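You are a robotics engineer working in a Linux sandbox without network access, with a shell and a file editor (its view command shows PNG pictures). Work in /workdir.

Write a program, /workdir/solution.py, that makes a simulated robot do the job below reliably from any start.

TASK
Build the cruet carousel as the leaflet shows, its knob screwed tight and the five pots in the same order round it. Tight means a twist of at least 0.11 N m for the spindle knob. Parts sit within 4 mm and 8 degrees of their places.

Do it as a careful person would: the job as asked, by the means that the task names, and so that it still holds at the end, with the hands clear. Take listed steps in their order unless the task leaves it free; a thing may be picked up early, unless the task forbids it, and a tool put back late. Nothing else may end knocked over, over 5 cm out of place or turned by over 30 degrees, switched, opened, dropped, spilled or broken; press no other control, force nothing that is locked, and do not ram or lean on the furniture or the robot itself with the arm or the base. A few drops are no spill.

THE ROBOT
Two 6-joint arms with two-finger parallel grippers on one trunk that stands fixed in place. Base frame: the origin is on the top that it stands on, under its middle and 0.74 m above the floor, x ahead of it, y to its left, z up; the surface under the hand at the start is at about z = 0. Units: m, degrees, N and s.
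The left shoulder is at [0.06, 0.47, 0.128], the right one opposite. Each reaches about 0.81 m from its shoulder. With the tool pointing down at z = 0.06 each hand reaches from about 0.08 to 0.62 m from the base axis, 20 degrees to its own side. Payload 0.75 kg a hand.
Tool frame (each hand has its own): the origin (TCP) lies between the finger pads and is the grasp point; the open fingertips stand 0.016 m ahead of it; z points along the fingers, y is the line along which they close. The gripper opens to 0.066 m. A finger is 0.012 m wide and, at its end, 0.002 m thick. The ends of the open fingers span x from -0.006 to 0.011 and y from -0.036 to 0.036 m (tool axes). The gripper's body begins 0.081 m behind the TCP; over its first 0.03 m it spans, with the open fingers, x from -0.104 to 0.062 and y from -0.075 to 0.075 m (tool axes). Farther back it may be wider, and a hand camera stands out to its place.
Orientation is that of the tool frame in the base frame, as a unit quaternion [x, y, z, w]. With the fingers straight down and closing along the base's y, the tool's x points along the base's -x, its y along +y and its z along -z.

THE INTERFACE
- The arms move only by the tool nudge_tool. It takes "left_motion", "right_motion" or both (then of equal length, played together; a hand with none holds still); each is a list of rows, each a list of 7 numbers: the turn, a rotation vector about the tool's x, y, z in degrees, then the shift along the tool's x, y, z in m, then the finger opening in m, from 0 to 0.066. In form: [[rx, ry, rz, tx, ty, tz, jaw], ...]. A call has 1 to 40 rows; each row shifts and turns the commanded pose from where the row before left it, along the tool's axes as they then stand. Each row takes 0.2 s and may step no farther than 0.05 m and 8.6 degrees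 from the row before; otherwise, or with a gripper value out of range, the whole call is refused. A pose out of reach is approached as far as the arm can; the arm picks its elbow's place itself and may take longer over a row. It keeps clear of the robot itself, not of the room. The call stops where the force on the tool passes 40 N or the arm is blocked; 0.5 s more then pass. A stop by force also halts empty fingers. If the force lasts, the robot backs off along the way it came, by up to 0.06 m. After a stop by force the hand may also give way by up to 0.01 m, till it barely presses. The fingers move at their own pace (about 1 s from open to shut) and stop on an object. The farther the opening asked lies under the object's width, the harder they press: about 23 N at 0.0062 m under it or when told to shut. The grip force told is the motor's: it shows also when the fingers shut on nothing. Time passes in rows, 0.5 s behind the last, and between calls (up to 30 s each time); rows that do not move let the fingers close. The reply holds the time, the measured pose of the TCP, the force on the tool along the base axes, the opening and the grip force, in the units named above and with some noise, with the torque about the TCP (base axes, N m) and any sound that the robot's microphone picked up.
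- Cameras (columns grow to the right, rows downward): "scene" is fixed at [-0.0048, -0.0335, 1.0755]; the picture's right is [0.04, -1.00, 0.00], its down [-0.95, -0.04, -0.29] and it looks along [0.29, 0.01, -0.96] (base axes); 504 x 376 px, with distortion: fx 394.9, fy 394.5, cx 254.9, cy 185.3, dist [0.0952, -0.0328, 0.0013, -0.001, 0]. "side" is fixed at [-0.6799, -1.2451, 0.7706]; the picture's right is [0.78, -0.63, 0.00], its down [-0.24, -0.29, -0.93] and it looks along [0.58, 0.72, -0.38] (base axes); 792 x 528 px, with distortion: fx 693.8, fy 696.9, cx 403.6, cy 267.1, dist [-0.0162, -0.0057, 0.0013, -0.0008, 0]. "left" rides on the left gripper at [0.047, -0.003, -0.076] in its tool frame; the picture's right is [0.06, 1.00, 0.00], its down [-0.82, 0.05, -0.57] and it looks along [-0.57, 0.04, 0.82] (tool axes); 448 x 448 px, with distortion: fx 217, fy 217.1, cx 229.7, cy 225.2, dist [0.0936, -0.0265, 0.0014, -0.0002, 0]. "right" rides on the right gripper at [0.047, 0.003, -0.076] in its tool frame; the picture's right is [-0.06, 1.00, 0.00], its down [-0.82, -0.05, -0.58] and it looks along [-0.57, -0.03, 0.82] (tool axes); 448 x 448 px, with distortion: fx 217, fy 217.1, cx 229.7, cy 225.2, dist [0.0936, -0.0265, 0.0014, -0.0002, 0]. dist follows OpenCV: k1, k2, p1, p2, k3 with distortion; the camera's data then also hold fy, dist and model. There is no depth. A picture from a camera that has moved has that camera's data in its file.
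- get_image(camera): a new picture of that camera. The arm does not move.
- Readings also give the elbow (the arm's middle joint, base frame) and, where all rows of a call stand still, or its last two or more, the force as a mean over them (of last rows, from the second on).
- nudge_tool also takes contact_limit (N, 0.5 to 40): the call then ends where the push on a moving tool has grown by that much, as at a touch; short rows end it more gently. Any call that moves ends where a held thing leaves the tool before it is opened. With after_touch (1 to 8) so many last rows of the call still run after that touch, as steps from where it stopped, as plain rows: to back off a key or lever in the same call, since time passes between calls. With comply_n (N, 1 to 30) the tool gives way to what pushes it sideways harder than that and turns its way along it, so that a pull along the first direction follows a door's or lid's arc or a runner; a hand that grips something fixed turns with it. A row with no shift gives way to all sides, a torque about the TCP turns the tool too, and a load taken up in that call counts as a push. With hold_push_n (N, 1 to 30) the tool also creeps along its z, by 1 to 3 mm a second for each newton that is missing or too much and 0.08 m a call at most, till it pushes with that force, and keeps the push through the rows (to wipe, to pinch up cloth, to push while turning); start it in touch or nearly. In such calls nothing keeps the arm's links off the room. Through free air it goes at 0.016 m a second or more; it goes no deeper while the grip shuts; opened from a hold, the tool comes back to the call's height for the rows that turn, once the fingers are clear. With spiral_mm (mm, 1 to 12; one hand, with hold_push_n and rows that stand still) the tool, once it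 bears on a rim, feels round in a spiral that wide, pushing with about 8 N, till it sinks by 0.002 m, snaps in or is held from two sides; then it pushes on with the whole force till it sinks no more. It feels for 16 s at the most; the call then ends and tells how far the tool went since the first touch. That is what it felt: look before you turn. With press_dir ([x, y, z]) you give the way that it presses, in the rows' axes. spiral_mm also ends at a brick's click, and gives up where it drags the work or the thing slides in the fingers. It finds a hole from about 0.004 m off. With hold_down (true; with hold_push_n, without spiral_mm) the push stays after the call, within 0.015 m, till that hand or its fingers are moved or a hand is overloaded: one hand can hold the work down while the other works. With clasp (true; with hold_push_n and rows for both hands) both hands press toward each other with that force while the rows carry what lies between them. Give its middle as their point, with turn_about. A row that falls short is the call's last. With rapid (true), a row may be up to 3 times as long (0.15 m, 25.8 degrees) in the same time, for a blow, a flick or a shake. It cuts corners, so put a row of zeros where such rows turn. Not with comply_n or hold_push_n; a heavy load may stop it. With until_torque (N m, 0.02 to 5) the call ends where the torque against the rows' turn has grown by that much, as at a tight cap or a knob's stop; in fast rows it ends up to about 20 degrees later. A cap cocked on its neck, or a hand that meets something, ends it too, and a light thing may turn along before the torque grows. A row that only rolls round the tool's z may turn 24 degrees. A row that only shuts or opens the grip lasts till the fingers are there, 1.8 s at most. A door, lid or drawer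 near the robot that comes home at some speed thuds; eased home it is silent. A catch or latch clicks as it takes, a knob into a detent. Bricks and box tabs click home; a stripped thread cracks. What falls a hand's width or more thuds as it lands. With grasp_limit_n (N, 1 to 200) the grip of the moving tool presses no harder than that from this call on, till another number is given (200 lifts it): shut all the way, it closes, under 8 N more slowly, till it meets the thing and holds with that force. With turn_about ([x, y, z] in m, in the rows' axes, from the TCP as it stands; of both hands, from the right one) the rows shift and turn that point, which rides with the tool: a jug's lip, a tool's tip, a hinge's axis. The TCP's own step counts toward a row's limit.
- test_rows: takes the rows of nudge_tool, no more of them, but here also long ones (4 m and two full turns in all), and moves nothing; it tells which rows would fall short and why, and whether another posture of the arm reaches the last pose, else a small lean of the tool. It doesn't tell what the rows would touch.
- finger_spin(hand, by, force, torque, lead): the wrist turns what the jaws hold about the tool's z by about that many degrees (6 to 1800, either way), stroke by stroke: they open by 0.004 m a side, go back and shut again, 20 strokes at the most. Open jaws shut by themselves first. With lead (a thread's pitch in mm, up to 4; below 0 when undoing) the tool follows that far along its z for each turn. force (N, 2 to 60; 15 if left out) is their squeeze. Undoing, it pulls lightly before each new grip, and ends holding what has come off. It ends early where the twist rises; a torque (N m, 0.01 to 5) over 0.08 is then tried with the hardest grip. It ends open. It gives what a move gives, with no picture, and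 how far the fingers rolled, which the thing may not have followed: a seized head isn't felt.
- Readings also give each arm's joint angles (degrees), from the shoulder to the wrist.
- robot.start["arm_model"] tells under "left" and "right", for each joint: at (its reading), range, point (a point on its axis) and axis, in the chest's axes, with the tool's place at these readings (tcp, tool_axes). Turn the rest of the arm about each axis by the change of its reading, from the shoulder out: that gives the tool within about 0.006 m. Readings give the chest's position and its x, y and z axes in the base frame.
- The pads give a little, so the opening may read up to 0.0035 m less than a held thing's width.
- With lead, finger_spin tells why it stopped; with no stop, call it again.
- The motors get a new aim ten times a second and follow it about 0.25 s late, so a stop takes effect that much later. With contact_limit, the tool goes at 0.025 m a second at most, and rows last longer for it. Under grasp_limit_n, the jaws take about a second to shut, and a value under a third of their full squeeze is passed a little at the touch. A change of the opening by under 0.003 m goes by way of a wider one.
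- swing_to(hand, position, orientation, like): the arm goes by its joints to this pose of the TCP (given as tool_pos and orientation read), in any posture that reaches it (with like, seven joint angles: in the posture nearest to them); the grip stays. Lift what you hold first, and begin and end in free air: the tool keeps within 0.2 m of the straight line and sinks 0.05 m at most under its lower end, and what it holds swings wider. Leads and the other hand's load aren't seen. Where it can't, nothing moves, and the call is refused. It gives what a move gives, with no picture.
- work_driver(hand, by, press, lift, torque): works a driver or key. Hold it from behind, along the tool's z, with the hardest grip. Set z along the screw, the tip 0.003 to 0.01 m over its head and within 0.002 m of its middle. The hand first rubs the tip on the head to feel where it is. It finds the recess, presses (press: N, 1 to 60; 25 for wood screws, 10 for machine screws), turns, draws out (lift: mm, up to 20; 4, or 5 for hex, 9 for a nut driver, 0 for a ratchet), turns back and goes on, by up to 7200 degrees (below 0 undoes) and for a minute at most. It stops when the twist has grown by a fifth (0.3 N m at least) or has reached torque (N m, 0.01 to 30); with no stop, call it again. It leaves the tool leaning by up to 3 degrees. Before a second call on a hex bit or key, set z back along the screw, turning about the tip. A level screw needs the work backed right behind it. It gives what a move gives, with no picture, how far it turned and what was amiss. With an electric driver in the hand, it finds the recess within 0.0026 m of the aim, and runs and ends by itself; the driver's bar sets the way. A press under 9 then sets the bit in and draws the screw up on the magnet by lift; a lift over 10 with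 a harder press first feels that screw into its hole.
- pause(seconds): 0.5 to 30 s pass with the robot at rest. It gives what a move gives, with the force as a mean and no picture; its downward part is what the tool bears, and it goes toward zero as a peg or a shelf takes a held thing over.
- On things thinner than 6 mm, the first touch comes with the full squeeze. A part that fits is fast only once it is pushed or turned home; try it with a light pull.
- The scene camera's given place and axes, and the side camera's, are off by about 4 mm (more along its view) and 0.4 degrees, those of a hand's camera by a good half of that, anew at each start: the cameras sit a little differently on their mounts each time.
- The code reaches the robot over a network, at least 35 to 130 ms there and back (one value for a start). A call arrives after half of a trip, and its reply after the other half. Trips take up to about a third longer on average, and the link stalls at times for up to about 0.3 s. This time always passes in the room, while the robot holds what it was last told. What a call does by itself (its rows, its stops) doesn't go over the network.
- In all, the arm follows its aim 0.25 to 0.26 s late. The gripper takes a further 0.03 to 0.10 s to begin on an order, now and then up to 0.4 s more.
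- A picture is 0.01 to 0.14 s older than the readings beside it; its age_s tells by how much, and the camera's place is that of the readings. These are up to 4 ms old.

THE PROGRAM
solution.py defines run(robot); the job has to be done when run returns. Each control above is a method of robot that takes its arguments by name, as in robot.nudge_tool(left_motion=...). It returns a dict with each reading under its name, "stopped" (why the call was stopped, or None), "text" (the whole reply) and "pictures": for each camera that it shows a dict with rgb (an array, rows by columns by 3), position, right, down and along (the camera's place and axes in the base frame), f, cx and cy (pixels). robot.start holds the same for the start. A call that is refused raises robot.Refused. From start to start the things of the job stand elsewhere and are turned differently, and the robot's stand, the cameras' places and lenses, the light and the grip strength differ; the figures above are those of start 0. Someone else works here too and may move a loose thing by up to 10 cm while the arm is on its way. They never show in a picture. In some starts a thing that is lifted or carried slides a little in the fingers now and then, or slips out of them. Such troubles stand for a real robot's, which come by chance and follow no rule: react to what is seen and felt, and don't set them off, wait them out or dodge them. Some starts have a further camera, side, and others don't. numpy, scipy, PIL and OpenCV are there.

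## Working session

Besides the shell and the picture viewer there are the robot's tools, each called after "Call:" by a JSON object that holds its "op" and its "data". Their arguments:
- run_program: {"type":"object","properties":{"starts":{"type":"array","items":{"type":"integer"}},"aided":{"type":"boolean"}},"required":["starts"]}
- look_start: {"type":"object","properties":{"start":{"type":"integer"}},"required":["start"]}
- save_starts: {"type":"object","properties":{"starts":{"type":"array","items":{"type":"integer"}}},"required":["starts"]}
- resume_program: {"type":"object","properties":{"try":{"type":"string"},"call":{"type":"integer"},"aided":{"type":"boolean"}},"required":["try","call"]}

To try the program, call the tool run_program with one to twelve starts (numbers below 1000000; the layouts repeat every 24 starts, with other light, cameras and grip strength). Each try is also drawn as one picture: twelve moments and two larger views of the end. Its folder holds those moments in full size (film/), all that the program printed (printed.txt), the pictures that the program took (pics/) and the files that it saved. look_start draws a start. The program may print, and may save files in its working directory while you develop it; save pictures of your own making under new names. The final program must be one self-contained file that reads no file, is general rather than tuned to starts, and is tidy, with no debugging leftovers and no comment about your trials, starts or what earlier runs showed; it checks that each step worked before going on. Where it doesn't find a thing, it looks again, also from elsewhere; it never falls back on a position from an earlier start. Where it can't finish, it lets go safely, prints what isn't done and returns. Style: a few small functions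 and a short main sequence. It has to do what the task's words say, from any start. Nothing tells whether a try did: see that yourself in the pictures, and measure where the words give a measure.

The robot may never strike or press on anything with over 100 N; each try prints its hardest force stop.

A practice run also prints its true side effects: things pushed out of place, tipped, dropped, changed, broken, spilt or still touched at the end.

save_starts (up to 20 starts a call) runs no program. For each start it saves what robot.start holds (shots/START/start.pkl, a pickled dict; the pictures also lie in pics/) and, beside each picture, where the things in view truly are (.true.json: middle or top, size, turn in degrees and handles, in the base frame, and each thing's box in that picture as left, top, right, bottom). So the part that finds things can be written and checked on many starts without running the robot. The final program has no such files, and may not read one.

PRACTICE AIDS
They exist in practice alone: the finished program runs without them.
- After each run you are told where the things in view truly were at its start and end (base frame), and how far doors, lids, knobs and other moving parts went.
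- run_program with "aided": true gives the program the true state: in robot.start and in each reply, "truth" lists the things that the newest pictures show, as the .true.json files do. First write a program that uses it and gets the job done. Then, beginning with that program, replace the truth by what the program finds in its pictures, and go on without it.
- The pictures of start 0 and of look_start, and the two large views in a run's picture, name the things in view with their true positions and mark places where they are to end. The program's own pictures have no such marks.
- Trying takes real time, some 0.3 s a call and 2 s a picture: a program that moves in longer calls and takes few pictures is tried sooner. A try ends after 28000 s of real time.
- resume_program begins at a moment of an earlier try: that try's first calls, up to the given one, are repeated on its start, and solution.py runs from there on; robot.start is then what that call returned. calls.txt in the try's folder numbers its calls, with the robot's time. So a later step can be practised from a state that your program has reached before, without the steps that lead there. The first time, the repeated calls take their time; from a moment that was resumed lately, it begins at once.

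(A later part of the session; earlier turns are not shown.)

View /workdir/v/s0.png

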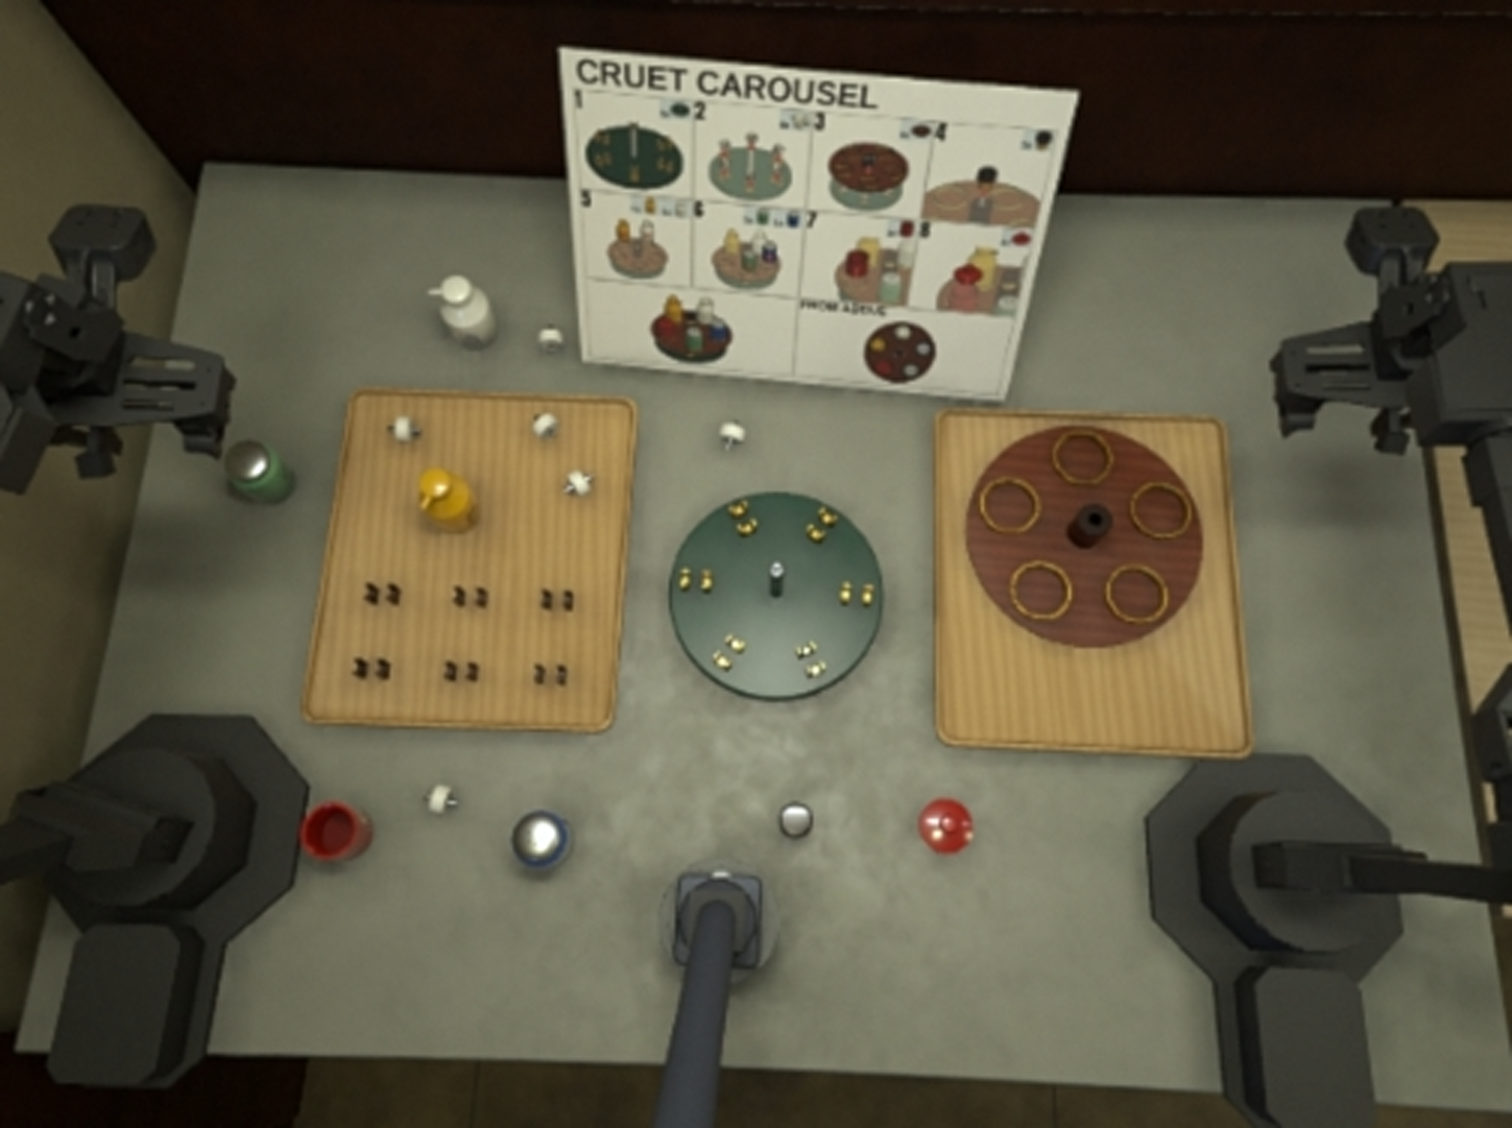

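View /workdir/v/s0side.png

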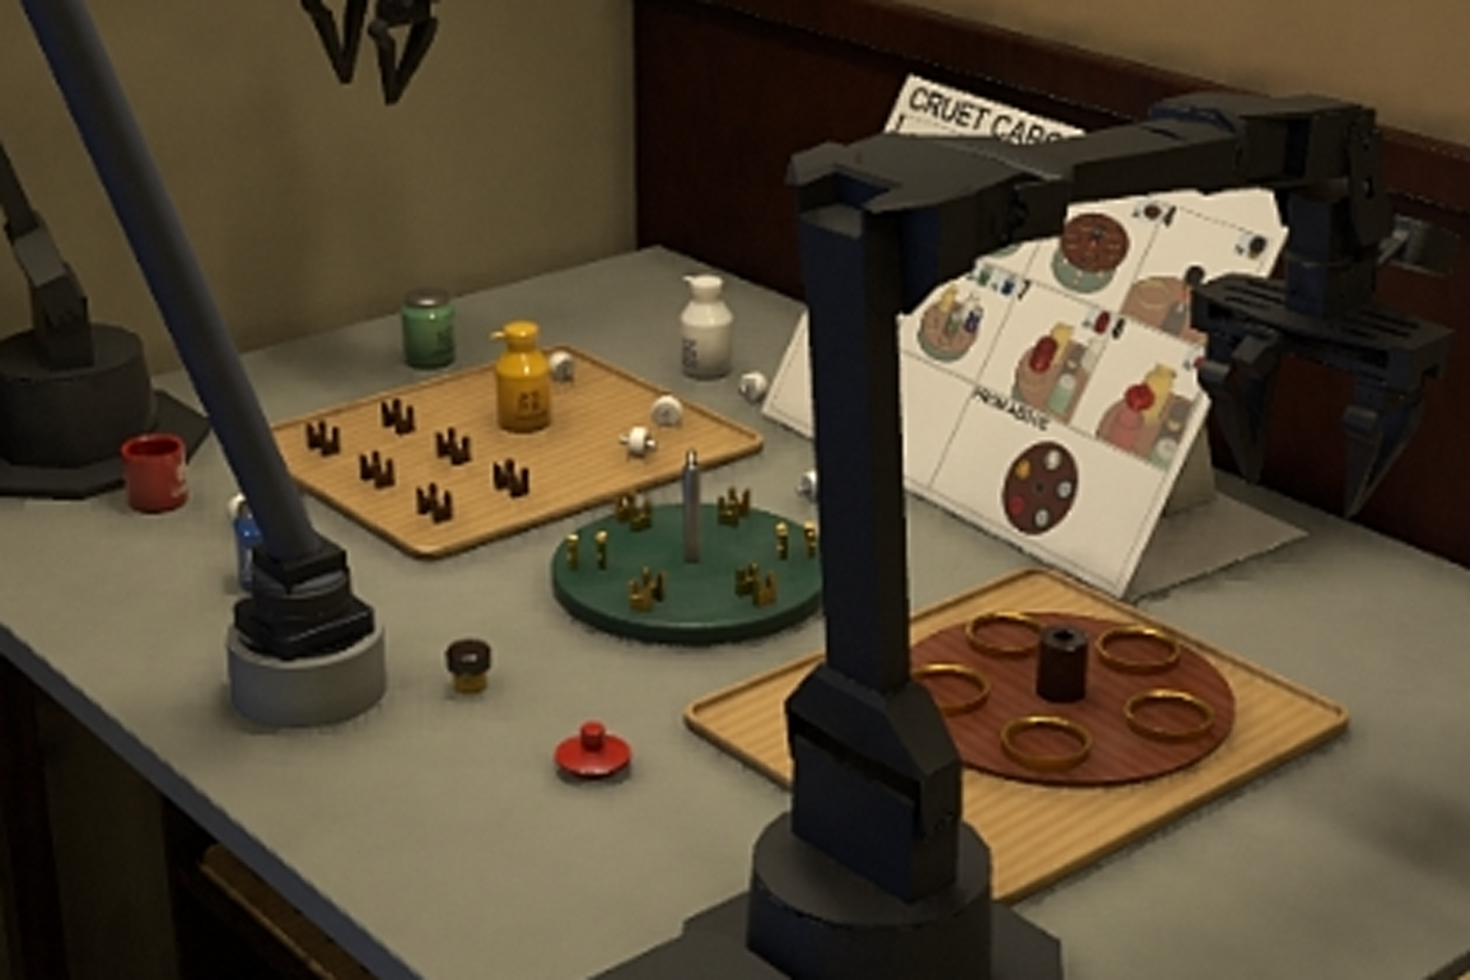

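View /workdir/v/all0.png

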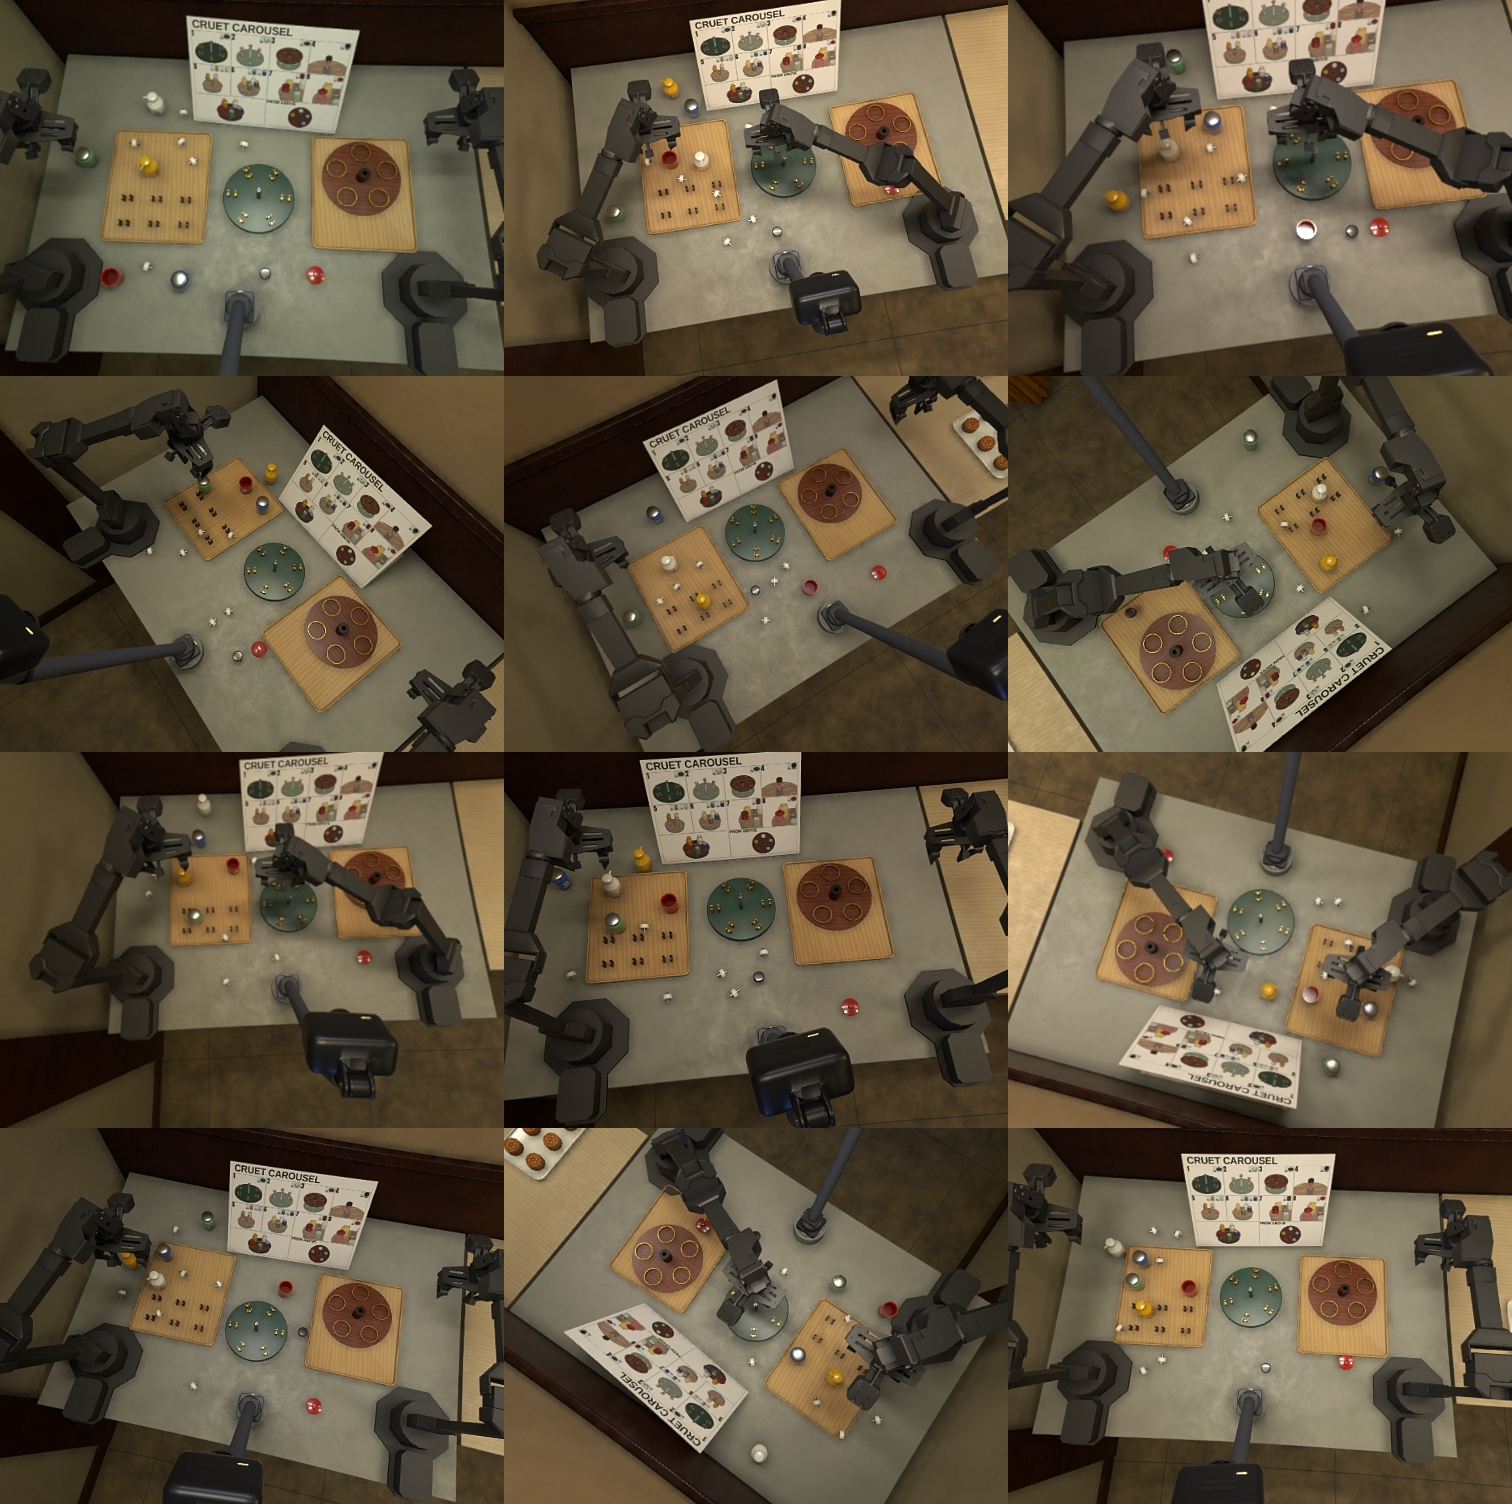

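View /workdir/v/all1.png

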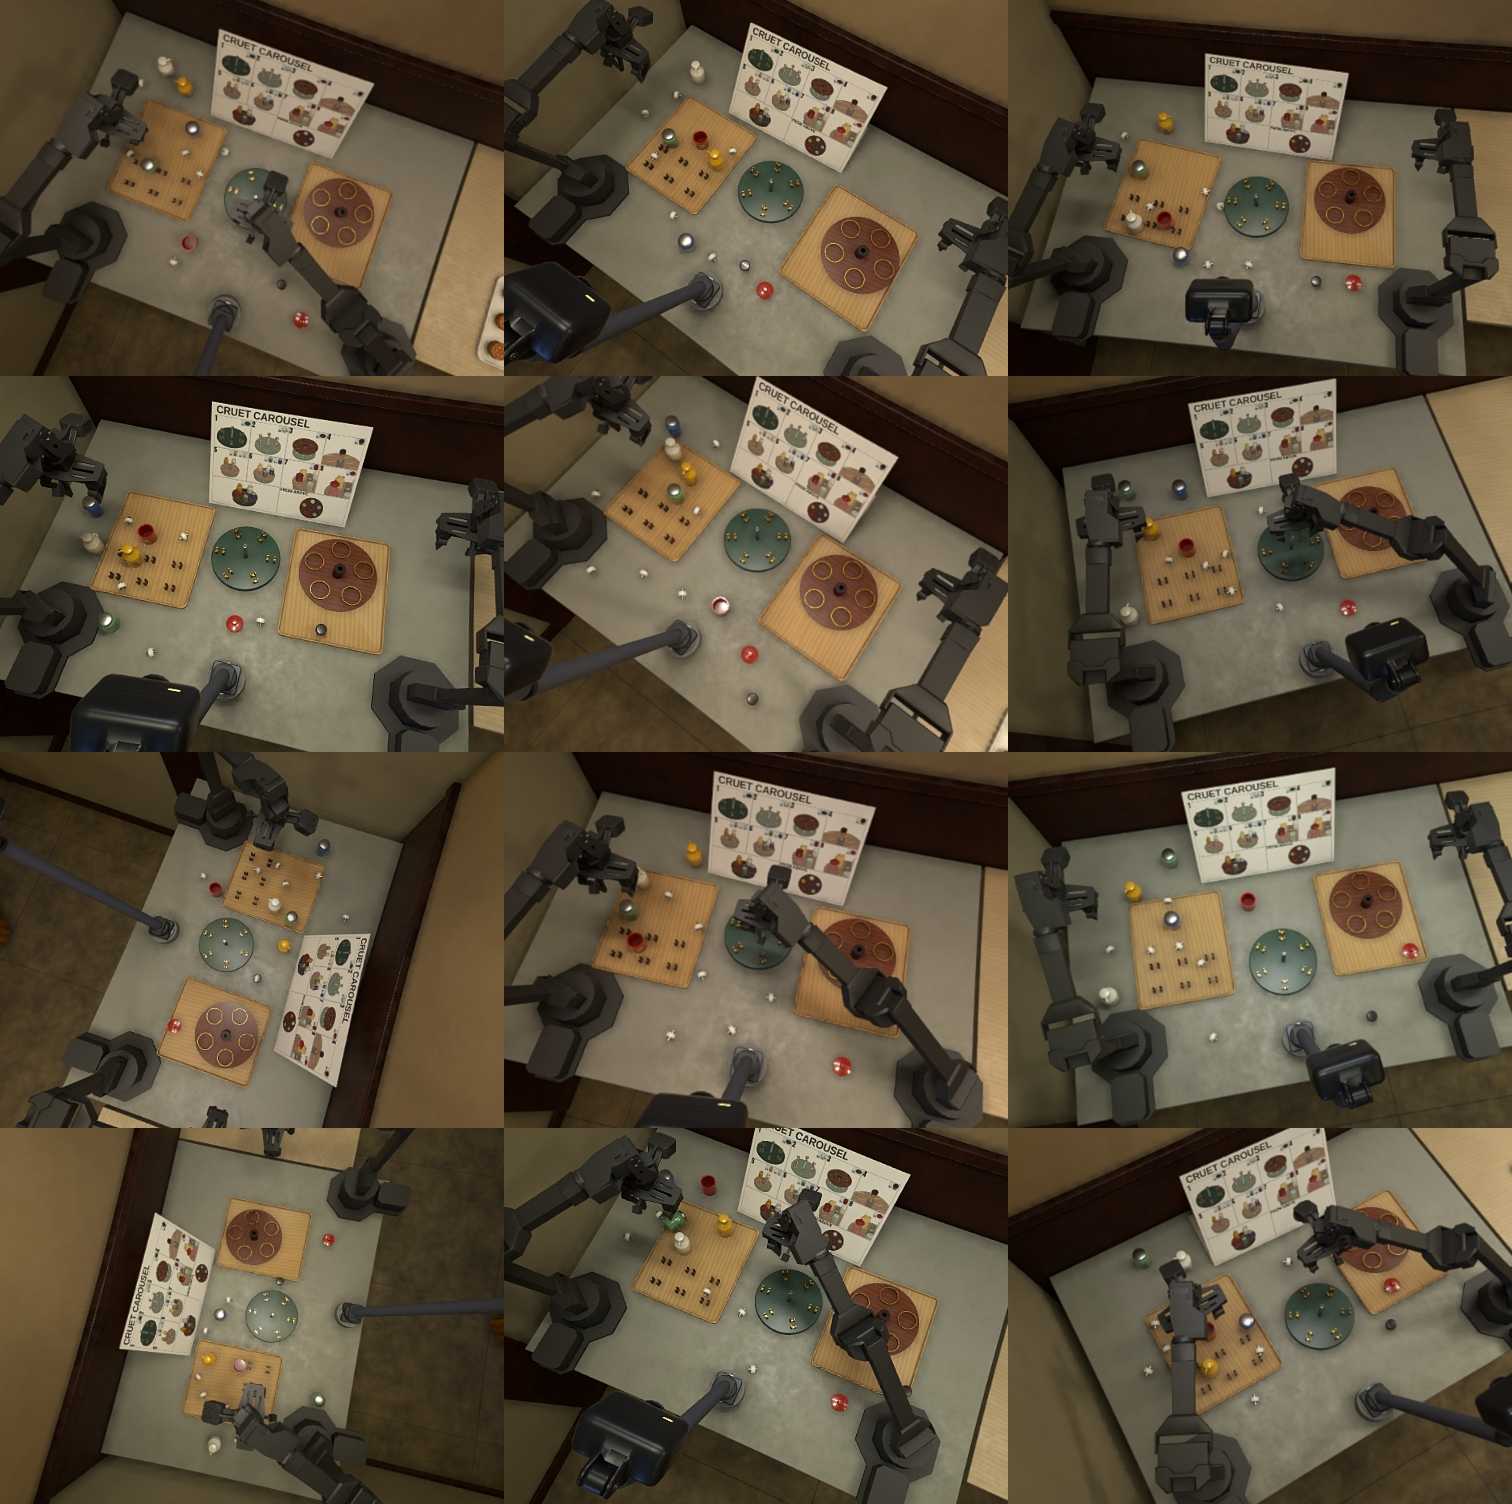

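```bash
cd /workdir; cat > util.py <<'E'
import pickle,json,glob,numpy as np,cv2
def start(i): return pickle.load(open(f'shots/{i}/start.pkl','rb'))
def truth(i):
    out=[]
    for f in sorted(glob.glob(f'shots/{i}/pics/*.true.json')):
        for t in json.load(open(f))['things']:
            if not any(o['name']==t['name'] and o['centre']==t['centre'] for o in out): out.append(t)
    return out
def project(p,P):
    P=np.asarray(P,float); d=P-np.asarray(p['position'])
    z=d@np.asarray(p['along']); x=d@np.asarray(p['right'])/z; y=d@np.asarray(p['down'])/z
    k1,k2,p1,p2,k3=p['dist']; r2=x*x+y*y; s=1+r2*(k1+r2*(k2+r2*k3))
    xd=x*s+2*p1*x*y+p2*(r2+2*x*x); yd=y*s+p1*(r2+2*y*y)+2*p2*x*y
    return np.stack([p['f']*xd+p['cx'],p['fy']*yd+p['cy']],-1)
def top(p,z=0.0,x0=-0.1,x1=0.75,y0=-0.6,y1=0.65,res=0.001):
    X,Y=np.meshgrid(np.arange(x1,x0,-res),np.arange(y1,y0,-res),indexing='ij')
    uv=project(p,np.stack([X,Y,np.full_like(X,z)],-1)).astype(np.float32)
    return cv2.remap(p['rgb'],uv[...,0],uv[...,1],cv2.INTER_CUBIC)
E
python3 -c "
from util import *
for i in range(24):
    d=start(i);p=d['pictures']['scene']
    print('---',i,list(d['pictures']),'cam',p['position'],'f',p['f'],'L',d['left_tool_pos'],'R',d['right_tool_pos'],d['arm_model']['left']['point'][1],d['arm_model']['right']['point'][1],d['chest position'])
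    if i<8:
      for t in truth(i): print('   ',t['name'],t['centre'],t['size'],t['yaw'],t['tilt'],t['foot_top_z'],{k:v for k,v in t.items() if k not in ('name','centre','size','yaw','tilt','foot_top_z','box')})
"
```

```text
--- 0 ['scene', 'right', 'left', 'side'] cam [-0.0048 -0.0335  1.0755] f 394.9 L [0.3154, 0.4022, 0.2768] R [0.3958, -0.4698, 0.2043] [0.06, 0.47, 0.0] [0.06, -0.47, 0.0] [0.0, -0.0002, 0.1278]
    cruet stand base [0.29, -0.037, 0.051] [0.2, 0.2, 0.102] -93.0 0 [0.0, 0.102] {}
    roller [0.093, 0.25, 0.012] [0.03, 0.024, 0.024] -102.0 10 [-0.003, 0.026] {}
    roller [0.448, 0.191, 0.017] [0.03, 0.024, 0.024] 45.0 10 [0.002, 0.031] {}
    roller [0.44, 0.326, 0.017] [0.03, 0.024, 0.024] -90.0 10 [0.002, 0.031] {}
    roller [0.391, 0.155, 0.017] [0.03, 0.024, 0.024] -55.0 10 [0.002, 0.031] {}
    roller [0.544, 0.195, 0.012] [0.03, 0.024, 0.024] 6.0 10 [-0.003, 0.026] {}
    roller [0.45, 0.011, 0.012] [0.03, 0.024, 0.024] 167.0 10 [-0.003, 0.026] {}
    cruet platter [0.361, -0.325, 0.028] [0.22, 0.22, 0.046] -90.0 0 [0.005, 0.051] {}
    soy cruet [0.556, 0.274, 0.043] [0.048, 0.046, 0.086] 97.0 0 [0.0, 0.086] {}
    vinegar cruet [0.36, 0.269, 0.048] [0.048, 0.046, 0.086] 161.0 0 [0.005, 0.091] {}
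    salt shaker [0.06, 0.155, 0.032] [0.046, 0.046, 0.064] -53.0 0 [0.0, 0.064] {}
    pepper shaker [0.386, 0.448, 0.032] [0.046, 0.046, 0.064] -172.0 0 [0.0, 0.064] {}
    chilli pot [0.062, 0.33, 0.023] [0.046, 0.046, 0.046] -141.0 0 [0.0, 0.046] {}
    chilli pot lid [0.086, -0.194, 0.014] [0.047, 0.047, 0.028] 171.0 0 [0.0, 0.028] {}
    spindle knob [0.084, -0.061, 0.014] [0.03, 0.03, 0.028] -60.0 0 [0.0, 0.028] {}
    platter tray [0.321, -0.325, 0.006] [0.28, 0.33, 0.012] -90.0 0 [0.0, 0.012] {}
--- 1 ['scene', 'right', 'left', 'side'] cam [-0.1402  0.1072  1.476 ] f 503.0 L [0.3055, 0.2865, 0.328] R [0.2899, -0.0016, 0.2155] [0.06, 0.47, 0.0] [0.06, -0.47, 0.0] [-0.0001, 0.0, 0.1283]
    cruet stand base [0.304, -0.045, 0.051] [0.2, 0.2, 0.102] -94.0 0 [0.0, 0.102] {}
    roller [0.31, 0.267, 0.017] [0.03, 0.024, 0.024] -105.0 10 [0.002, 0.031] {}
    roller [0.444, 0.041, 0.012] [0.03, 0.024, 0.024] 160.0 10 [-0.003, 0.026] {}
    roller [0.378, 0.36, 0.017] [0.03, 0.024, 0.024] 100.0 10 [0.002, 0.031] {}
    roller [0.153, 0.073, 0.012] [0.03, 0.024, 0.024] 102.0 10 [-0.003, 0.026] {}
    roller [0.246, 0.169, 0.017] [0.03, 0.024, 0.024] -122.0 10 [0.002, 0.031] {}
    roller [0.099, 0.16, 0.012] [0.03, 0.024, 0.024] -133.0 10 [-0.003, 0.026] {}
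    cruet platter [0.352, -0.359, 0.028] [0.22, 0.22, 0.046] -88.0 0 [0.005, 0.051] {}
    soy cruet [0.347, 0.199, 0.048] [0.048, 0.046, 0.086] -174.0 0 [0.005, 0.091] {}
    vinegar cruet [0.599, 0.262, 0.043] [0.048, 0.046, 0.086] 69.0 0 [0.0, 0.086] {}
    salt shaker [0.526, 0.205, 0.032] [0.046, 0.046, 0.064] -93.0 0 [0.0, 0.064] {}
    pepper shaker [0.231, 0.465, 0.032] [0.046, 0.046, 0.064] -96.0 0 [0.0, 0.064] {}
    chilli pot [0.369, 0.291, 0.028] [0.046, 0.046, 0.046] -16.0 0 [0.005, 0.051] {}
    chilli pot lid [0.185, -0.355, 0.019] [0.047, 0.047, 0.028] 116.0 0 [0.005, 0.033] {}
    spindle knob [0.104, 0.01, 0.014] [0.03, 0.03, 0.028] -49.0 0 [0.0, 0.028] {}
    roller tray [0.321, 0.245, 0.013] [0.28, 0.33, 0.026] -90.0 0 [0.0, 0.026] {}
--- 2 ['scene', 'right', 'left', 'side'] cam [-0.0564  0.1167  1.0858] f 442.2 L [0.3268, 0.2619, 0.2546] R [0.2896, -0.0137, 0.216] [0.06, 0.47, 0.0] [0.06, -0.47, 0.0] [-0.0001, 0.0001, 0.128]
    cruet stand base [0.3, -0.051, 0.051] [0.2, 0.2, 0.102] -90.0 0 [0.0, 0.102] {}
    roller [0.095, 0.266, 0.012] [0.03, 0.024, 0.024] 101.0 10 [-0.003, 0.026] {}
    roller [0.369, 0.202, 0.017] [0.03, 0.024, 0.024] 94.0 10 [0.002, 0.031] {}
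    roller [0.186, 0.273, 0.017] [0.03, 0.024, 0.024] 130.0 10 [0.002, 0.031] {}
    roller [0.269, 0.373, 0.017] [0.03, 0.024, 0.024] 84.0 10 [0.002, 0.031] {}
    roller [0.279, 0.131, 0.017] [0.03, 0.024, 0.024] 114.0 10 [0.002, 0.031] {}
    roller [0.456, 0.026, 0.012] [0.03, 0.024, 0.024] 158.0 10 [-0.003, 0.026] {}
    cruet platter [0.361, -0.325, 0.028] [0.22, 0.22, 0.046] -90.0 0 [0.005, 0.051] {}
    soy cruet [0.368, 0.303, 0.048] [0.048, 0.046, 0.086] 25.0 0 [0.005, 0.091] {}
    vinegar cruet [0.253, 0.433, 0.043] [0.048, 0.046, 0.086] 84.0 0 [0.0, 0.086] {}
    salt shaker [0.429, 0.187, 0.037] [0.046, 0.046, 0.064] 38.0 0 [0.005, 0.069] {}
    pepper shaker [0.619, 0.269, 0.032] [0.046, 0.046, 0.064] 166.0 0 [0.0, 0.064] {}
    chilli pot [0.124, -0.007, 0.023] [0.046, 0.046, 0.046] 51.0 0 [0.0, 0.046] {}
    chilli pot lid [0.114, -0.189, 0.014] [0.047, 0.047, 0.028] 2.0 0 [0.0, 0.028] {}
    spindle knob [0.11, -0.118, 0.014] [0.03, 0.03, 0.028] -67.0 0 [0.0, 0.028] {}
    roller tray [0.321, 0.245, 0.013] [0.28, 0.33, 0.026] -90.0 0 [0.0, 0.026] {}
--- 3 ['scene', 'right', 'left', 'side'] cam [ 0.0774 -0.229   1.1235] f 360.9 L [0.2852, 0.3068, 0.3459] R [0.3957, -0.4696, 0.2047] [0.06, 0.47, 0.0] [0.06, -0.47, 0.0] [0.0001, 0.0003, 0.128]
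    cruet stand base [0.365, 0.047, 0.051] [0.2, 0.2, 0.102] -92.0 0 [0.0, 0.102] {}
    roller [0.079, 0.346, 0.012] [0.03, 0.024, 0.024] 157.0 10 [-0.003, 0.026] {}
    roller [0.324, 0.234, 0.017] [0.03, 0.024, 0.024] 122.0 10 [0.002, 0.031] {}
    roller [0.169, 0.026, 0.012] [0.03, 0.024, 0.024] 150.0 10 [-0.003, 0.026] {}
    roller [0.25, 0.303, 0.017] [0.03, 0.024, 0.024] 156.0 10 [0.002, 0.031] {}
    roller [0.111, 0.028, 0.012] [0.03, 0.024, 0.024] -174.0 10 [-0.003, 0.026] {}
    roller [0.162, 0.278, 0.012] [0.03, 0.024, 0.024] 165.0 10 [-0.003, 0.026] {}
    cruet platter [0.411, -0.225, 0.028] [0.22, 0.22, 0.046] -90.0 0 [0.005, 0.051] {}
    soy cruet [0.415, 0.538, 0.043] [0.048, 0.046, 0.086] 123.0 0 [0.0, 0.086] {}
    vinegar cruet [0.571, 0.334, 0.043] [0.048, 0.046, 0.086] -132.0 0 [0.0, 0.086] {}
    salt shaker [0.473, 0.255, 0.037] [0.046, 0.046, 0.064] 85.0 0 [0.005, 0.069] {}
    pepper shaker [0.358, 0.44, 0.037] [0.046, 0.046, 0.064] -100.0 0 [0.005, 0.069] {}
    chilli pot [0.476, 0.356, 0.028] [0.046, 0.046, 0.046] -50.0 0 [0.005, 0.051] {}
    chilli pot lid [0.177, -0.122, 0.014] [0.047, 0.047, 0.028] -86.0 0 [0.0, 0.028] {}
    spindle knob [0.113, -0.102, 0.014] [0.03, 0.03, 0.028] 32.0 0 [0.0, 0.028] {}
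    platter tray [0.371, -0.225, 0.006] [0.28, 0.33, 0.012] -90.0 0 [0.0, 0.012] {}
--- 4 ['scene', 'right', 'left', 'side'] cam [0.0234 0.2627 1.1325] f 353.4 L [0.3599, 0.4624, 0.3254] R [0.3957, -0.4694, 0.2042] [0.06, 0.47, 0.0] [0.06, -0.47, 0.0] [-0.0, 0.0001, 0.1281]
    cruet stand base [0.367, 0.069, 0.051] [0.2, 0.2, 0.102] -86.0 0 [0.0, 0.102] {}
    roller [0.32, 0.443, 0.017] [0.03, 0.024, 0.024] -61.0 10 [0.002, 0.031] {}
    roller [0.216, 0.04, 0.012] [0.03, 0.024, 0.024] 98.0 10 [-0.003, 0.026] {}
    roller [0.099, 0.189, 0.012] [0.03, 0.024, 0.024] -126.0 10 [-0.003, 0.026] {}
    roller [0.333, 0.378, 0.017] [0.03, 0.024, 0.024] 26.0 10 [0.002, 0.031] {}
    roller [0.192, 0.1, 0.012] [0.03, 0.024, 0.024] 151.0 10 [-0.003, 0.026] {}
    roller [0.361, 0.281, 0.017] [0.03, 0.024, 0.024] 11.0 10 [0.002, 0.031] {}
    cruet platter [0.361, -0.225, 0.028] [0.22, 0.22, 0.046] -90.0 0 [0.005, 0.051] {}
    soy cruet [0.405, 0.36, 0.048] [0.048, 0.046, 0.086] -92.0 0 [0.005, 0.091] {}
    vinegar cruet [0.247, 0.325, 0.048] [0.048, 0.046, 0.086] -11.0 0 [0.005, 0.091] {}
    salt shaker [0.581, 0.326, 0.032] [0.046, 0.046, 0.064] 84.0 0 [0.0, 0.064] {}
    pepper shaker [0.314, 0.534, 0.032] [0.046, 0.046, 0.064] 10.0 0 [0.0, 0.064] {}
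    chilli pot [0.115, 0.015, 0.023] [0.046, 0.046, 0.046] 109.0 0 [0.0, 0.046] {}
    chilli pot lid [0.045, -0.208, 0.014] [0.047, 0.047, 0.028] 32.0 0 [0.0, 0.028] {}
    spindle knob [0.196, 0.168, 0.014] [0.03, 0.03, 0.028] 86.0 0 [0.0, 0.028] {}
    platter tray [0.321, -0.225, 0.006] [0.28, 0.33, 0.012] -90.0 0 [0.0, 0.012] {}
--- 5 ['scene', 'right', 'left', 'side'] cam [0.3993 0.0087 1.1512] f 379.3 L [0.4082, 0.3861, 0.2628] R [0.2894, -0.018, 0.2385] [0.06, 0.47, 0.0] [0.06, -0.47, 0.0] [0.0001, 0.0, 0.128]
    cruet stand base [0.318, -0.013, 0.051] [0.2, 0.2, 0.102] -90.0 0 [0.0, 0.102] {}
    roller [0.597, 0.234, 0.012] [0.03, 0.024, 0.024] 73.0 10 [-0.003, 0.026] {}
    roller [0.252, 0.198, 0.017] [0.03, 0.024, 0.024] 144.0 10 [0.002, 0.031] {}
    roller [0.128, 0.074, 0.012] [0.03, 0.024, 0.024] -113.0 10 [-0.003, 0.026] {}
    roller [0.432, 0.119, 0.012] [0.03, 0.024, 0.024] -173.0 10 [-0.003, 0.026] {}
    roller [0.475, 0.457, 0.012] [0.03, 0.024, 0.024] -32.0 72 [-0.003, 0.027] {}
    roller [0.181, -0.044, 0.012] [0.03, 0.024, 0.024] 106.0 10 [-0.003, 0.026] {}
    cruet platter [0.361, -0.275, 0.028] [0.22, 0.22, 0.046] -90.0 0 [0.005, 0.051] {}
    soy cruet [0.243, 0.334, 0.048] [0.048, 0.046, 0.086] -42.0 0 [0.005, 0.091] {}
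    vinegar cruet [0.422, 0.23, 0.048] [0.048, 0.046, 0.086] 84.0 0 [0.005, 0.091] {}
    salt shaker [0.305, 0.51, 0.032] [0.046, 0.046, 0.064] -7.0 0 [0.0, 0.064] {}
    pepper shaker [-0.016, 0.272, 0.032] [0.046, 0.046, 0.064] 107.0 0 [0.0, 0.064] {}
    chilli pot [0.319, 0.272, 0.028] [0.046, 0.046, 0.046] 100.0 0 [0.005, 0.051] {}
    chilli pot lid [0.114, -0.127, 0.014] [0.047, 0.047, 0.028] 118.0 0 [0.0, 0.028] {}
    spindle knob [0.192, -0.317, 0.019] [0.03, 0.03, 0.028] -151.0 0 [0.005, 0.033] {}
    roller tray [0.321, 0.295, 0.013] [0.28, 0.33, 0.026] -90.0 0 [0.0, 0.026] {}
--- 6 ['scene', 'right', 'left', 'side'] cam [-0.0835  0.1107  1.1119] f 332.2 L [0.286, 0.3055, 0.3412] R [0.2896, 0.0073, 0.2168] [0.06, 0.47, 0.0] [0.06, -0.47, 0.0] [-0.0001, -0.0003, 0.1282]
    cruet stand base [0.288, -0.025, 0.051] [0.2, 0.2, 0.102] -87.0 0 [0.0, 0.102] {}
    roller [0.343, 0.457, 0.012] [0.03, 0.024, 0.024] 38.0 10 [-0.003, 0.026] {}
    roller [0.101, 0.027, 0.012] [0.03, 0.024, 0.024] -71.0 10 [-0.003, 0.026] {}
    roller [0.455, 0.086, 0.012] [0.03, 0.024, 0.024] -131.0 10 [-0.003, 0.026] {}
    roller [0.413, 0.436, 0.012] [0.03, 0.024, 0.024] -176.0 10 [-0.003, 0.026] {}
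    roller [0.177, 0.195, 0.017] [0.03, 0.024, 0.024] 112.0 10 [0.002, 0.031] {}
    roller [0.028, 0.196, 0.012] [0.03, 0.024, 0.024] 43.0 10 [-0.003, 0.026] {}
    cruet platter [0.361, -0.325, 0.028] [0.22, 0.22, 0.046] -90.0 0 [0.005, 0.051] {}
    soy cruet [0.661, 0.257, 0.043] [0.048, 0.046, 0.086] -174.0 0 [0.0, 0.086] {}
    vinegar cruet [0.391, 0.329, 0.048] [0.048, 0.046, 0.086] 8.0 0 [0.005, 0.091] {}
    salt shaker [0.537, 0.278, 0.032] [0.046, 0.046, 0.064] -5.0 0 [0.0, 0.064] {}
    pepper shaker [0.249, 0.292, 0.037] [0.046, 0.046, 0.064] -136.0 0 [0.005, 0.069] {}
    chilli pot [0.428, 0.16, 0.028] [0.046, 0.046, 0.046] 118.0 0 [0.005, 0.051] {}
    chilli pot lid [0.091, -0.265, 0.014] [0.047, 0.047, 0.028] 26.0 0 [0.0, 0.028] {}
    spindle knob [0.203, -0.366, 0.019] [0.03, 0.03, 0.028] -17.0 0 [0.005, 0.033] {}
    roller tray [0.321, 0.245, 0.013] [0.28, 0.33, 0.026] -90.0 0 [0.0, 0.026] {}
--- 7 ['scene', 'right', 'left', 'side'] cam [-0.155   0.0587  1.1602] f 433.9 L [0.4101, 0.3938, 0.274] R [0.3961, -0.4697, 0.2047] [0.06, 0.47, 0.0] [0.06, -0.47, 0.0] [-0.0, 0.0, 0.1281]
    cruet stand base [0.393, 0.051, 0.051] [0.2, 0.2, 0.102] -88.0 0 [0.0, 0.102] {}
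    roller [0.357, 0.328, 0.017] [0.03, 0.024, 0.024] -180.0 10 [0.002, 0.031] {}
    roller [0.25, -0.001, 0.012] [0.03, 0.024, 0.024] 6.0 10 [-0.003, 0.026] {}
    roller [0.143, 0.088, 0.012] [0.03, 0.024, 0.024] 118.0 10 [-0.003, 0.026] {}
    roller [0.234, 0.52, 0.012] [0.03, 0.024, 0.024] 28.0 10 [-0.003, 0.026] {}
    roller [0.148, 0.266, 0.012] [0.03, 0.024, 0.024] 7.0 10 [-0.003, 0.026] {}
    roller [0.201, 0.118, 0.012] [0.03, 0.024, 0.024] -68.0 10 [-0.003, 0.026] {}
    cruet platter [0.411, -0.225, 0.028] [0.22, 0.22, 0.046] -90.0 0 [0.005, 0.051] {}
    soy cruet [0.483, 0.413, 0.048] [0.048, 0.046, 0.086] -19.0 0 [0.005, 0.091] {}
    vinegar cruet [0.56, 0.329, 0.043] [0.048, 0.046, 0.086] -19.0 0 [0.0, 0.086] {}
    salt shaker [0.522, 0.563, 0.032] [0.046, 0.046, 0.064] -40.0 0 [0.0, 0.064] {}
    pepper shaker [0.366, 0.403, 0.037] [0.046, 0.046, 0.064] 41.0 0 [0.005, 0.069] {}
    chilli pot [0.417, 0.253, 0.028] [0.046, 0.046, 0.046] 12.0 0 [0.005, 0.051] {}
    chilli pot lid [0.079, -0.217, 0.014] [0.047, 0.047, 0.028] -153.0 0 [0.0, 0.028] {}
    spindle knob [0.179, 0.019, 0.014] [0.03, 0.03, 0.028] 4.0 0 [0.0, 0.028] {}
    roller tray [0.371, 0.345, 0.013] [0.28, 0.33, 0.026] -90.0 0 [0.0, 0.026] {}
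--- 8 ['scene', 'right', 'left', 'side'] cam [0.501  0.0953 1.4714] f 503.0 L [0.3201, 0.2697, 0.2554] R [0.3518, -0.045, 0.2167] [0.06, 0.47, 0.0] [0.06, -0.47, 0.0] [-0.0001, 0.0001, 0.128]
--- 9 ['scene', 'right', 'left', 'side'] cam [-0.0489 -0.0226  1.1135] f 351.2 L [0.2805, 0.3703, 0.2844] R [0.396, -0.4699, 0.2041] [0.06, 0.47, 0.0] [0.06, -0.47, 0.0] [-0.0, 0.0, 0.1279]
--- 10 ['scene', 'right', 'left', 'side'] cam [0.4467 0.1294 1.128 ] f 368.3 L [0.2871, 0.3047, 0.3303] R [0.2901, 0.0072, 0.2155] [0.06, 0.47, 0.0] [0.06, -0.47, 0.0] [-0.0, -0.0, 0.128]
--- 11 ['scene', 'right', 'left', 'side'] cam [-0.0077 -0.0371  1.1466] f 367.7 L [0.3522, 0.4513, 0.3281] R [0.3959, -0.4701, 0.2044] [0.06, 0.47, 0.0] [0.06, -0.47, 0.0] [-0.0001, -0.0, 0.128]
--- 12 ['scene', 'right', 'left', 'side'] cam [0.2645 0.0086 1.1359] f 351.1 L [0.3726, 0.3993, 0.2522] R [0.2907, 0.0049, 0.2179] [0.06, 0.47, 0.0] [0.06, -0.47, 0.0] [-0.0001, 0.0001, 0.1281]
--- 13 ['scene', 'right', 'left', 'side'] cam [-0.0197 -0.202   1.1233] f 392.9 L [0.3426, 0.4664, 0.2559] R [0.3959, -0.47, 0.2047] [0.06, 0.47, 0.0] [0.06, -0.47, 0.0] [0.0002, -0.0003, 0.128]
--- 14 ['scene', 'right', 'left', 'side'] cam [-0.2647 -0.0852  1.4609] f 503.0 L [0.2651, 0.4035, 0.299] R [0.3957, -0.4697, 0.2041] [0.06, 0.47, 0.0] [0.06, -0.47, 0.0] [-0.0001, -0.0001, 0.128]
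--- 15 ['scene', 'right', 'left', 'side'] cam [-0.1066 -0.1053  1.089 ] f 404.6 L [0.2879, 0.3722, 0.3176] R [0.3955, -0.4706, 0.2043] [0.06, 0.47, 0.0] [0.06, -0.47, 0.0] [0.0, 0.0, 0.1281]
--- 16 ['scene', 'right', 'left', 'side'] cam [-0.0013 -0.2514  1.124 ] f 401.6 L [0.2998, 0.3322, 0.3152] R [0.3963, -0.4701, 0.2044] [0.06, 0.47, 0.0] [0.06, -0.47, 0.0] [-0.0001, 0.0, 0.128]
--- 17 ['scene', 'right', 'left', 'side'] cam [-0.2157  0.2096  1.4092] f 503.0 L [0.3512, 0.423, 0.2798] R [0.2895, -0.0053, 0.2156] [0.06, 0.47, 0.0] [0.06, -0.47, 0.0] [0.0, -0.0, 0.1279]
--- 18 ['scene', 'right', 'left', 'side'] cam [ 0.3836 -0.0975  1.1478] f 312.5 L [0.2807, 0.3114, 0.3339] R [0.3962, -0.4699, 0.2044] [0.06, 0.47, 0.0] [0.06, -0.47, 0.0] [-0.0001, 0.0001, 0.1281]
--- 19 ['scene', 'right', 'left', 'side'] cam [-0.0791 -0.0501  1.1227] f 418.7 L [0.297, 0.3796, 0.2576] R [0.29, 0.0077, 0.2152] [0.06, 0.47, 0.0] [0.06, -0.47, 0.0] [-0.0001, 0.0, 0.1281]
--- 20 ['scene', 'right', 'left', 'side'] cam [-0.1441  0.1282  1.4309] f 503.0 L [0.3244, 0.4751, 0.3473] R [0.3957, -0.47, 0.2047] [0.06, 0.47, 0.0] [0.06, -0.47, 0.0] [-0.0001, -0.0, 0.128]
--- 21 ['scene', 'right', 'left', 'side'] cam [0.3158 0.173  1.1715] f 305.2 L [0.2915, 0.3497, 0.325] R [0.3962, -0.4696, 0.2047] [0.06, 0.47, 0.0] [0.06, -0.47, 0.0] [-0.0001, 0.0001, 0.1281]
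--- 22 ['scene', 'right', 'left', 'side'] cam [-0.0666 -0.1233  1.1405] f 398.2 L [0.3003, 0.2921, 0.2981] R [0.3532, -0.0297, 0.2159] [0.06, 0.47, 0.0] [0.06, -0.47, 0.0] [-0.0, -0.0002, 0.1278]
--- 23 ['scene', 'right', 'left', 'side'] cam [-0.0421  0.3549  1.3764] f 503.0 L [0.3497, 0.3151, 0.2677] R [0.3528, -0.0337, 0.2175] [0.06, 0.47, 0.0] [0.06, -0.47, 0.0] [0.0001, 0.0, 0.128]
```

Call:
{"op": "look_start", "data": {"start": 7}}

```text
t: 0.0
left_tool_pos: [0.4101, 0.3938, 0.274]
left_orientation: [0.0, 1.0, 0.002, -0.005]
left_ft_force: [0.2, -0.4, -0.2]
left_torque: [-0.04, -0.02, 0.01]
left_grip_width: 0.0659
left_grasp_force: 0.1
left_joint angles: [12.3, 0.9, 0.0, 80.2, -0.1, 99.6, 12.2]
left_elbow: [0.1255, 0.4567, 0.4274]
right_tool_pos: [0.3961, -0.4697, 0.2047]
right_orientation: [-0.001, 1.0, 0.0, -0.005]
right_ft_force: [0.8, 0.3, -0.3]
right_torque: [-0.03, 0.05, 0.02]
right_grip_width: 0.066
right_grasp_force: 0.0
right_joint angles: [0.0, -3.8, 0.0, 99.0, 0.0, 85.4, -0.1]
right_elbow: [0.1015, -0.4727, 0.4289]
chest position: [-0.0, 0.0, 0.1281]
chest axes: [[1.0, 0.0, 0.0], [0.0, 1.0, 0.0], [0.0, 0.0, 1.0]]
pictures: runs/003_start7/pics/000_scene.png, runs/003_start7/pics/000_right.png, runs/003_start7/pics/000_left.png, runs/003_start7/pics/000_side.png
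```

View /workdir/runs/003_start7/pics/000_scene.png

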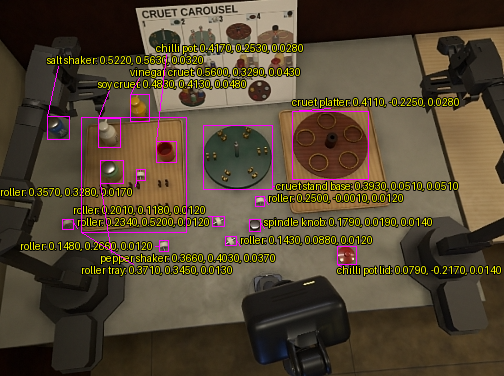

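```bash
cd /workdir; python3 -c "
from util import *
import collections
R=collections.defaultdict(list)
for i in range(24):
    for t in truth(i): R[t['name']].append(t['centre']+[t['yaw'],t['tilt']])
np.set_printoptions(precision=3,suppress=True,linewidth=200)
for k,v in R.items():
    v=np.array(v); print(k,len(v),v.min(0),v.max(0))
print(np.array(R['cruet stand base']))
print([r for r in R['roller'] if r[4]!=10])
for k in range(2):
  ims=[top(start(i)['pictures']['scene'],0.01,res=0.0025)[:,:,::-1] for i in range(12*k,12*k+12)]
  cv2.imwrite(f'v/top{k}.png',np.vstack([np.hstack(ims[r*3:r*3+3]) for r in range(4)]))
"
```

```text
cruet stand base 24 [   0.198   -0.061    0.051 -176.       0.   ] [  0.393   0.069   0.051 173.      0.   ]
roller 144 [   0.005   -0.059    0.012 -180.       0.   ] [  0.612   0.529   0.017 179.    162.   ]
cruet platter 24 [  0.333  -0.359   0.028 -90.      0.   ] [  0.411  -0.225   0.028 106.      0.   ]
soy cruet 24 [   0.205    0.199    0.043 -174.       0.   ] [  0.661   0.554   0.048 174.      0.   ]
vinegar cruet 24 [   0.247    0.085    0.043 -164.       0.   ] [  0.605   0.489   0.048 161.      0.   ]
salt shaker 24 [   0.06     0.102    0.032 -142.       0.   ] [  0.605   0.563   0.037 101.      0.   ]
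pepper shaker 24 [  -0.016    0.171    0.028 -178.       0.   ] [  0.691   0.534   0.037 179.     91.   ]
chilli pot 24 [   0.062   -0.033    0.023 -155.       0.   ] [  0.558   0.376   0.028 154.      0.   ]
chilli pot lid 24 [   0.045   -0.368    0.014 -153.       0.   ] [  0.257   0.014   0.019 171.      8.   ]
spindle knob 24 [  -0.013   -0.448    0.014 -151.       0.   ] [  0.503   0.168   0.019 167.      0.   ]
platter tray 12 [  0.3    -0.325   0.006 -90.      0.   ] [  0.371  -0.225   0.006 -89.      0.   ]
roller tray 11 [  0.321   0.245   0.013 -90.      0.   ] [  0.371   0.345   0.013 -90.      0.   ]
cruet carousel leaflet 1 [  0.603  -0.015   0.133 -94.      0.   ] [  0.603  -0.015   0.133 -94.      0.   ]
[[   0.29    -0.037    0.051  -93.       0.   ]
 [   0.304   -0.045    0.051  -94.       0.   ]
 [   0.3     -0.051    0.051  -90.       0.   ]
 [   0.365    0.047    0.051  -92.       0.   ]
 [   0.367    0.069    0.051  -86.       0.   ]
 [   0.318   -0.013    0.051  -90.       0.   ]
 [   0.288   -0.025    0.051  -87.       0.   ]
 [   0.393    0.051    0.051  -88.       0.   ]
 [   0.198    0.007    0.051   82.       0.   ]
 [   0.238    0.033    0.051   92.       0.   ]
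 [   0.308    0.01     0.051  -90.       0.   ]
 [   0.329    0.019    0.051   -9.       0.   ]
 [   0.354    0.038    0.051  -89.       0.   ]
 [   0.35     0.015    0.051 -103.       0.   ]
 [   0.308    0.01     0.051  -90.       0.   ]
 [   0.343    0.029    0.051  -87.       0.   ]
 [   0.356    0.004    0.051    6.       0.   ]
 [   0.337   -0.015    0.051  -90.       0.   ]
 [   0.23     0.024    0.051   -8.       0.   ]
 [   0.353    0.052    0.051 -100.       0.   ]
 [   0.227    0.005    0.051  173.       0.   ]
 [   0.282    0.066    0.051   -1.       0.   ]
 [   0.305   -0.061    0.051  -90.       0.   ]
 [   0.283   -0.005    0.051 -176.       0.   ]]
[[0.475, 0.457, 0.012, -32.0, 72], [0.173, 0.259, 0.017, 135.0, 103], [0.467, 0.421, 0.017, 115.0, 2], [0.461, 0.185, 0.012, 105.0, 42], [0.296, 0.121, 0.012, -135.0, 130], [0.337, 0.174, 0.017, -71.0, 8], [0.309, 0.476, 0.012, -8.0, 41], [0.248, 0.187, 0.017, -83.0, 135], [0.203, 0.179, 0.012, -150.0, 90], [0.383, 0.429, 0.017, 33.0, 135], [0.22, 0.052, 0.012, 166.0, 162], [0.467, 0.054, 0.012, 36.0, 135], [0.412, 0.419, 0.017, -176.0, 0], [0.278, 0.196, 0.017, -18.0, 135]]
```

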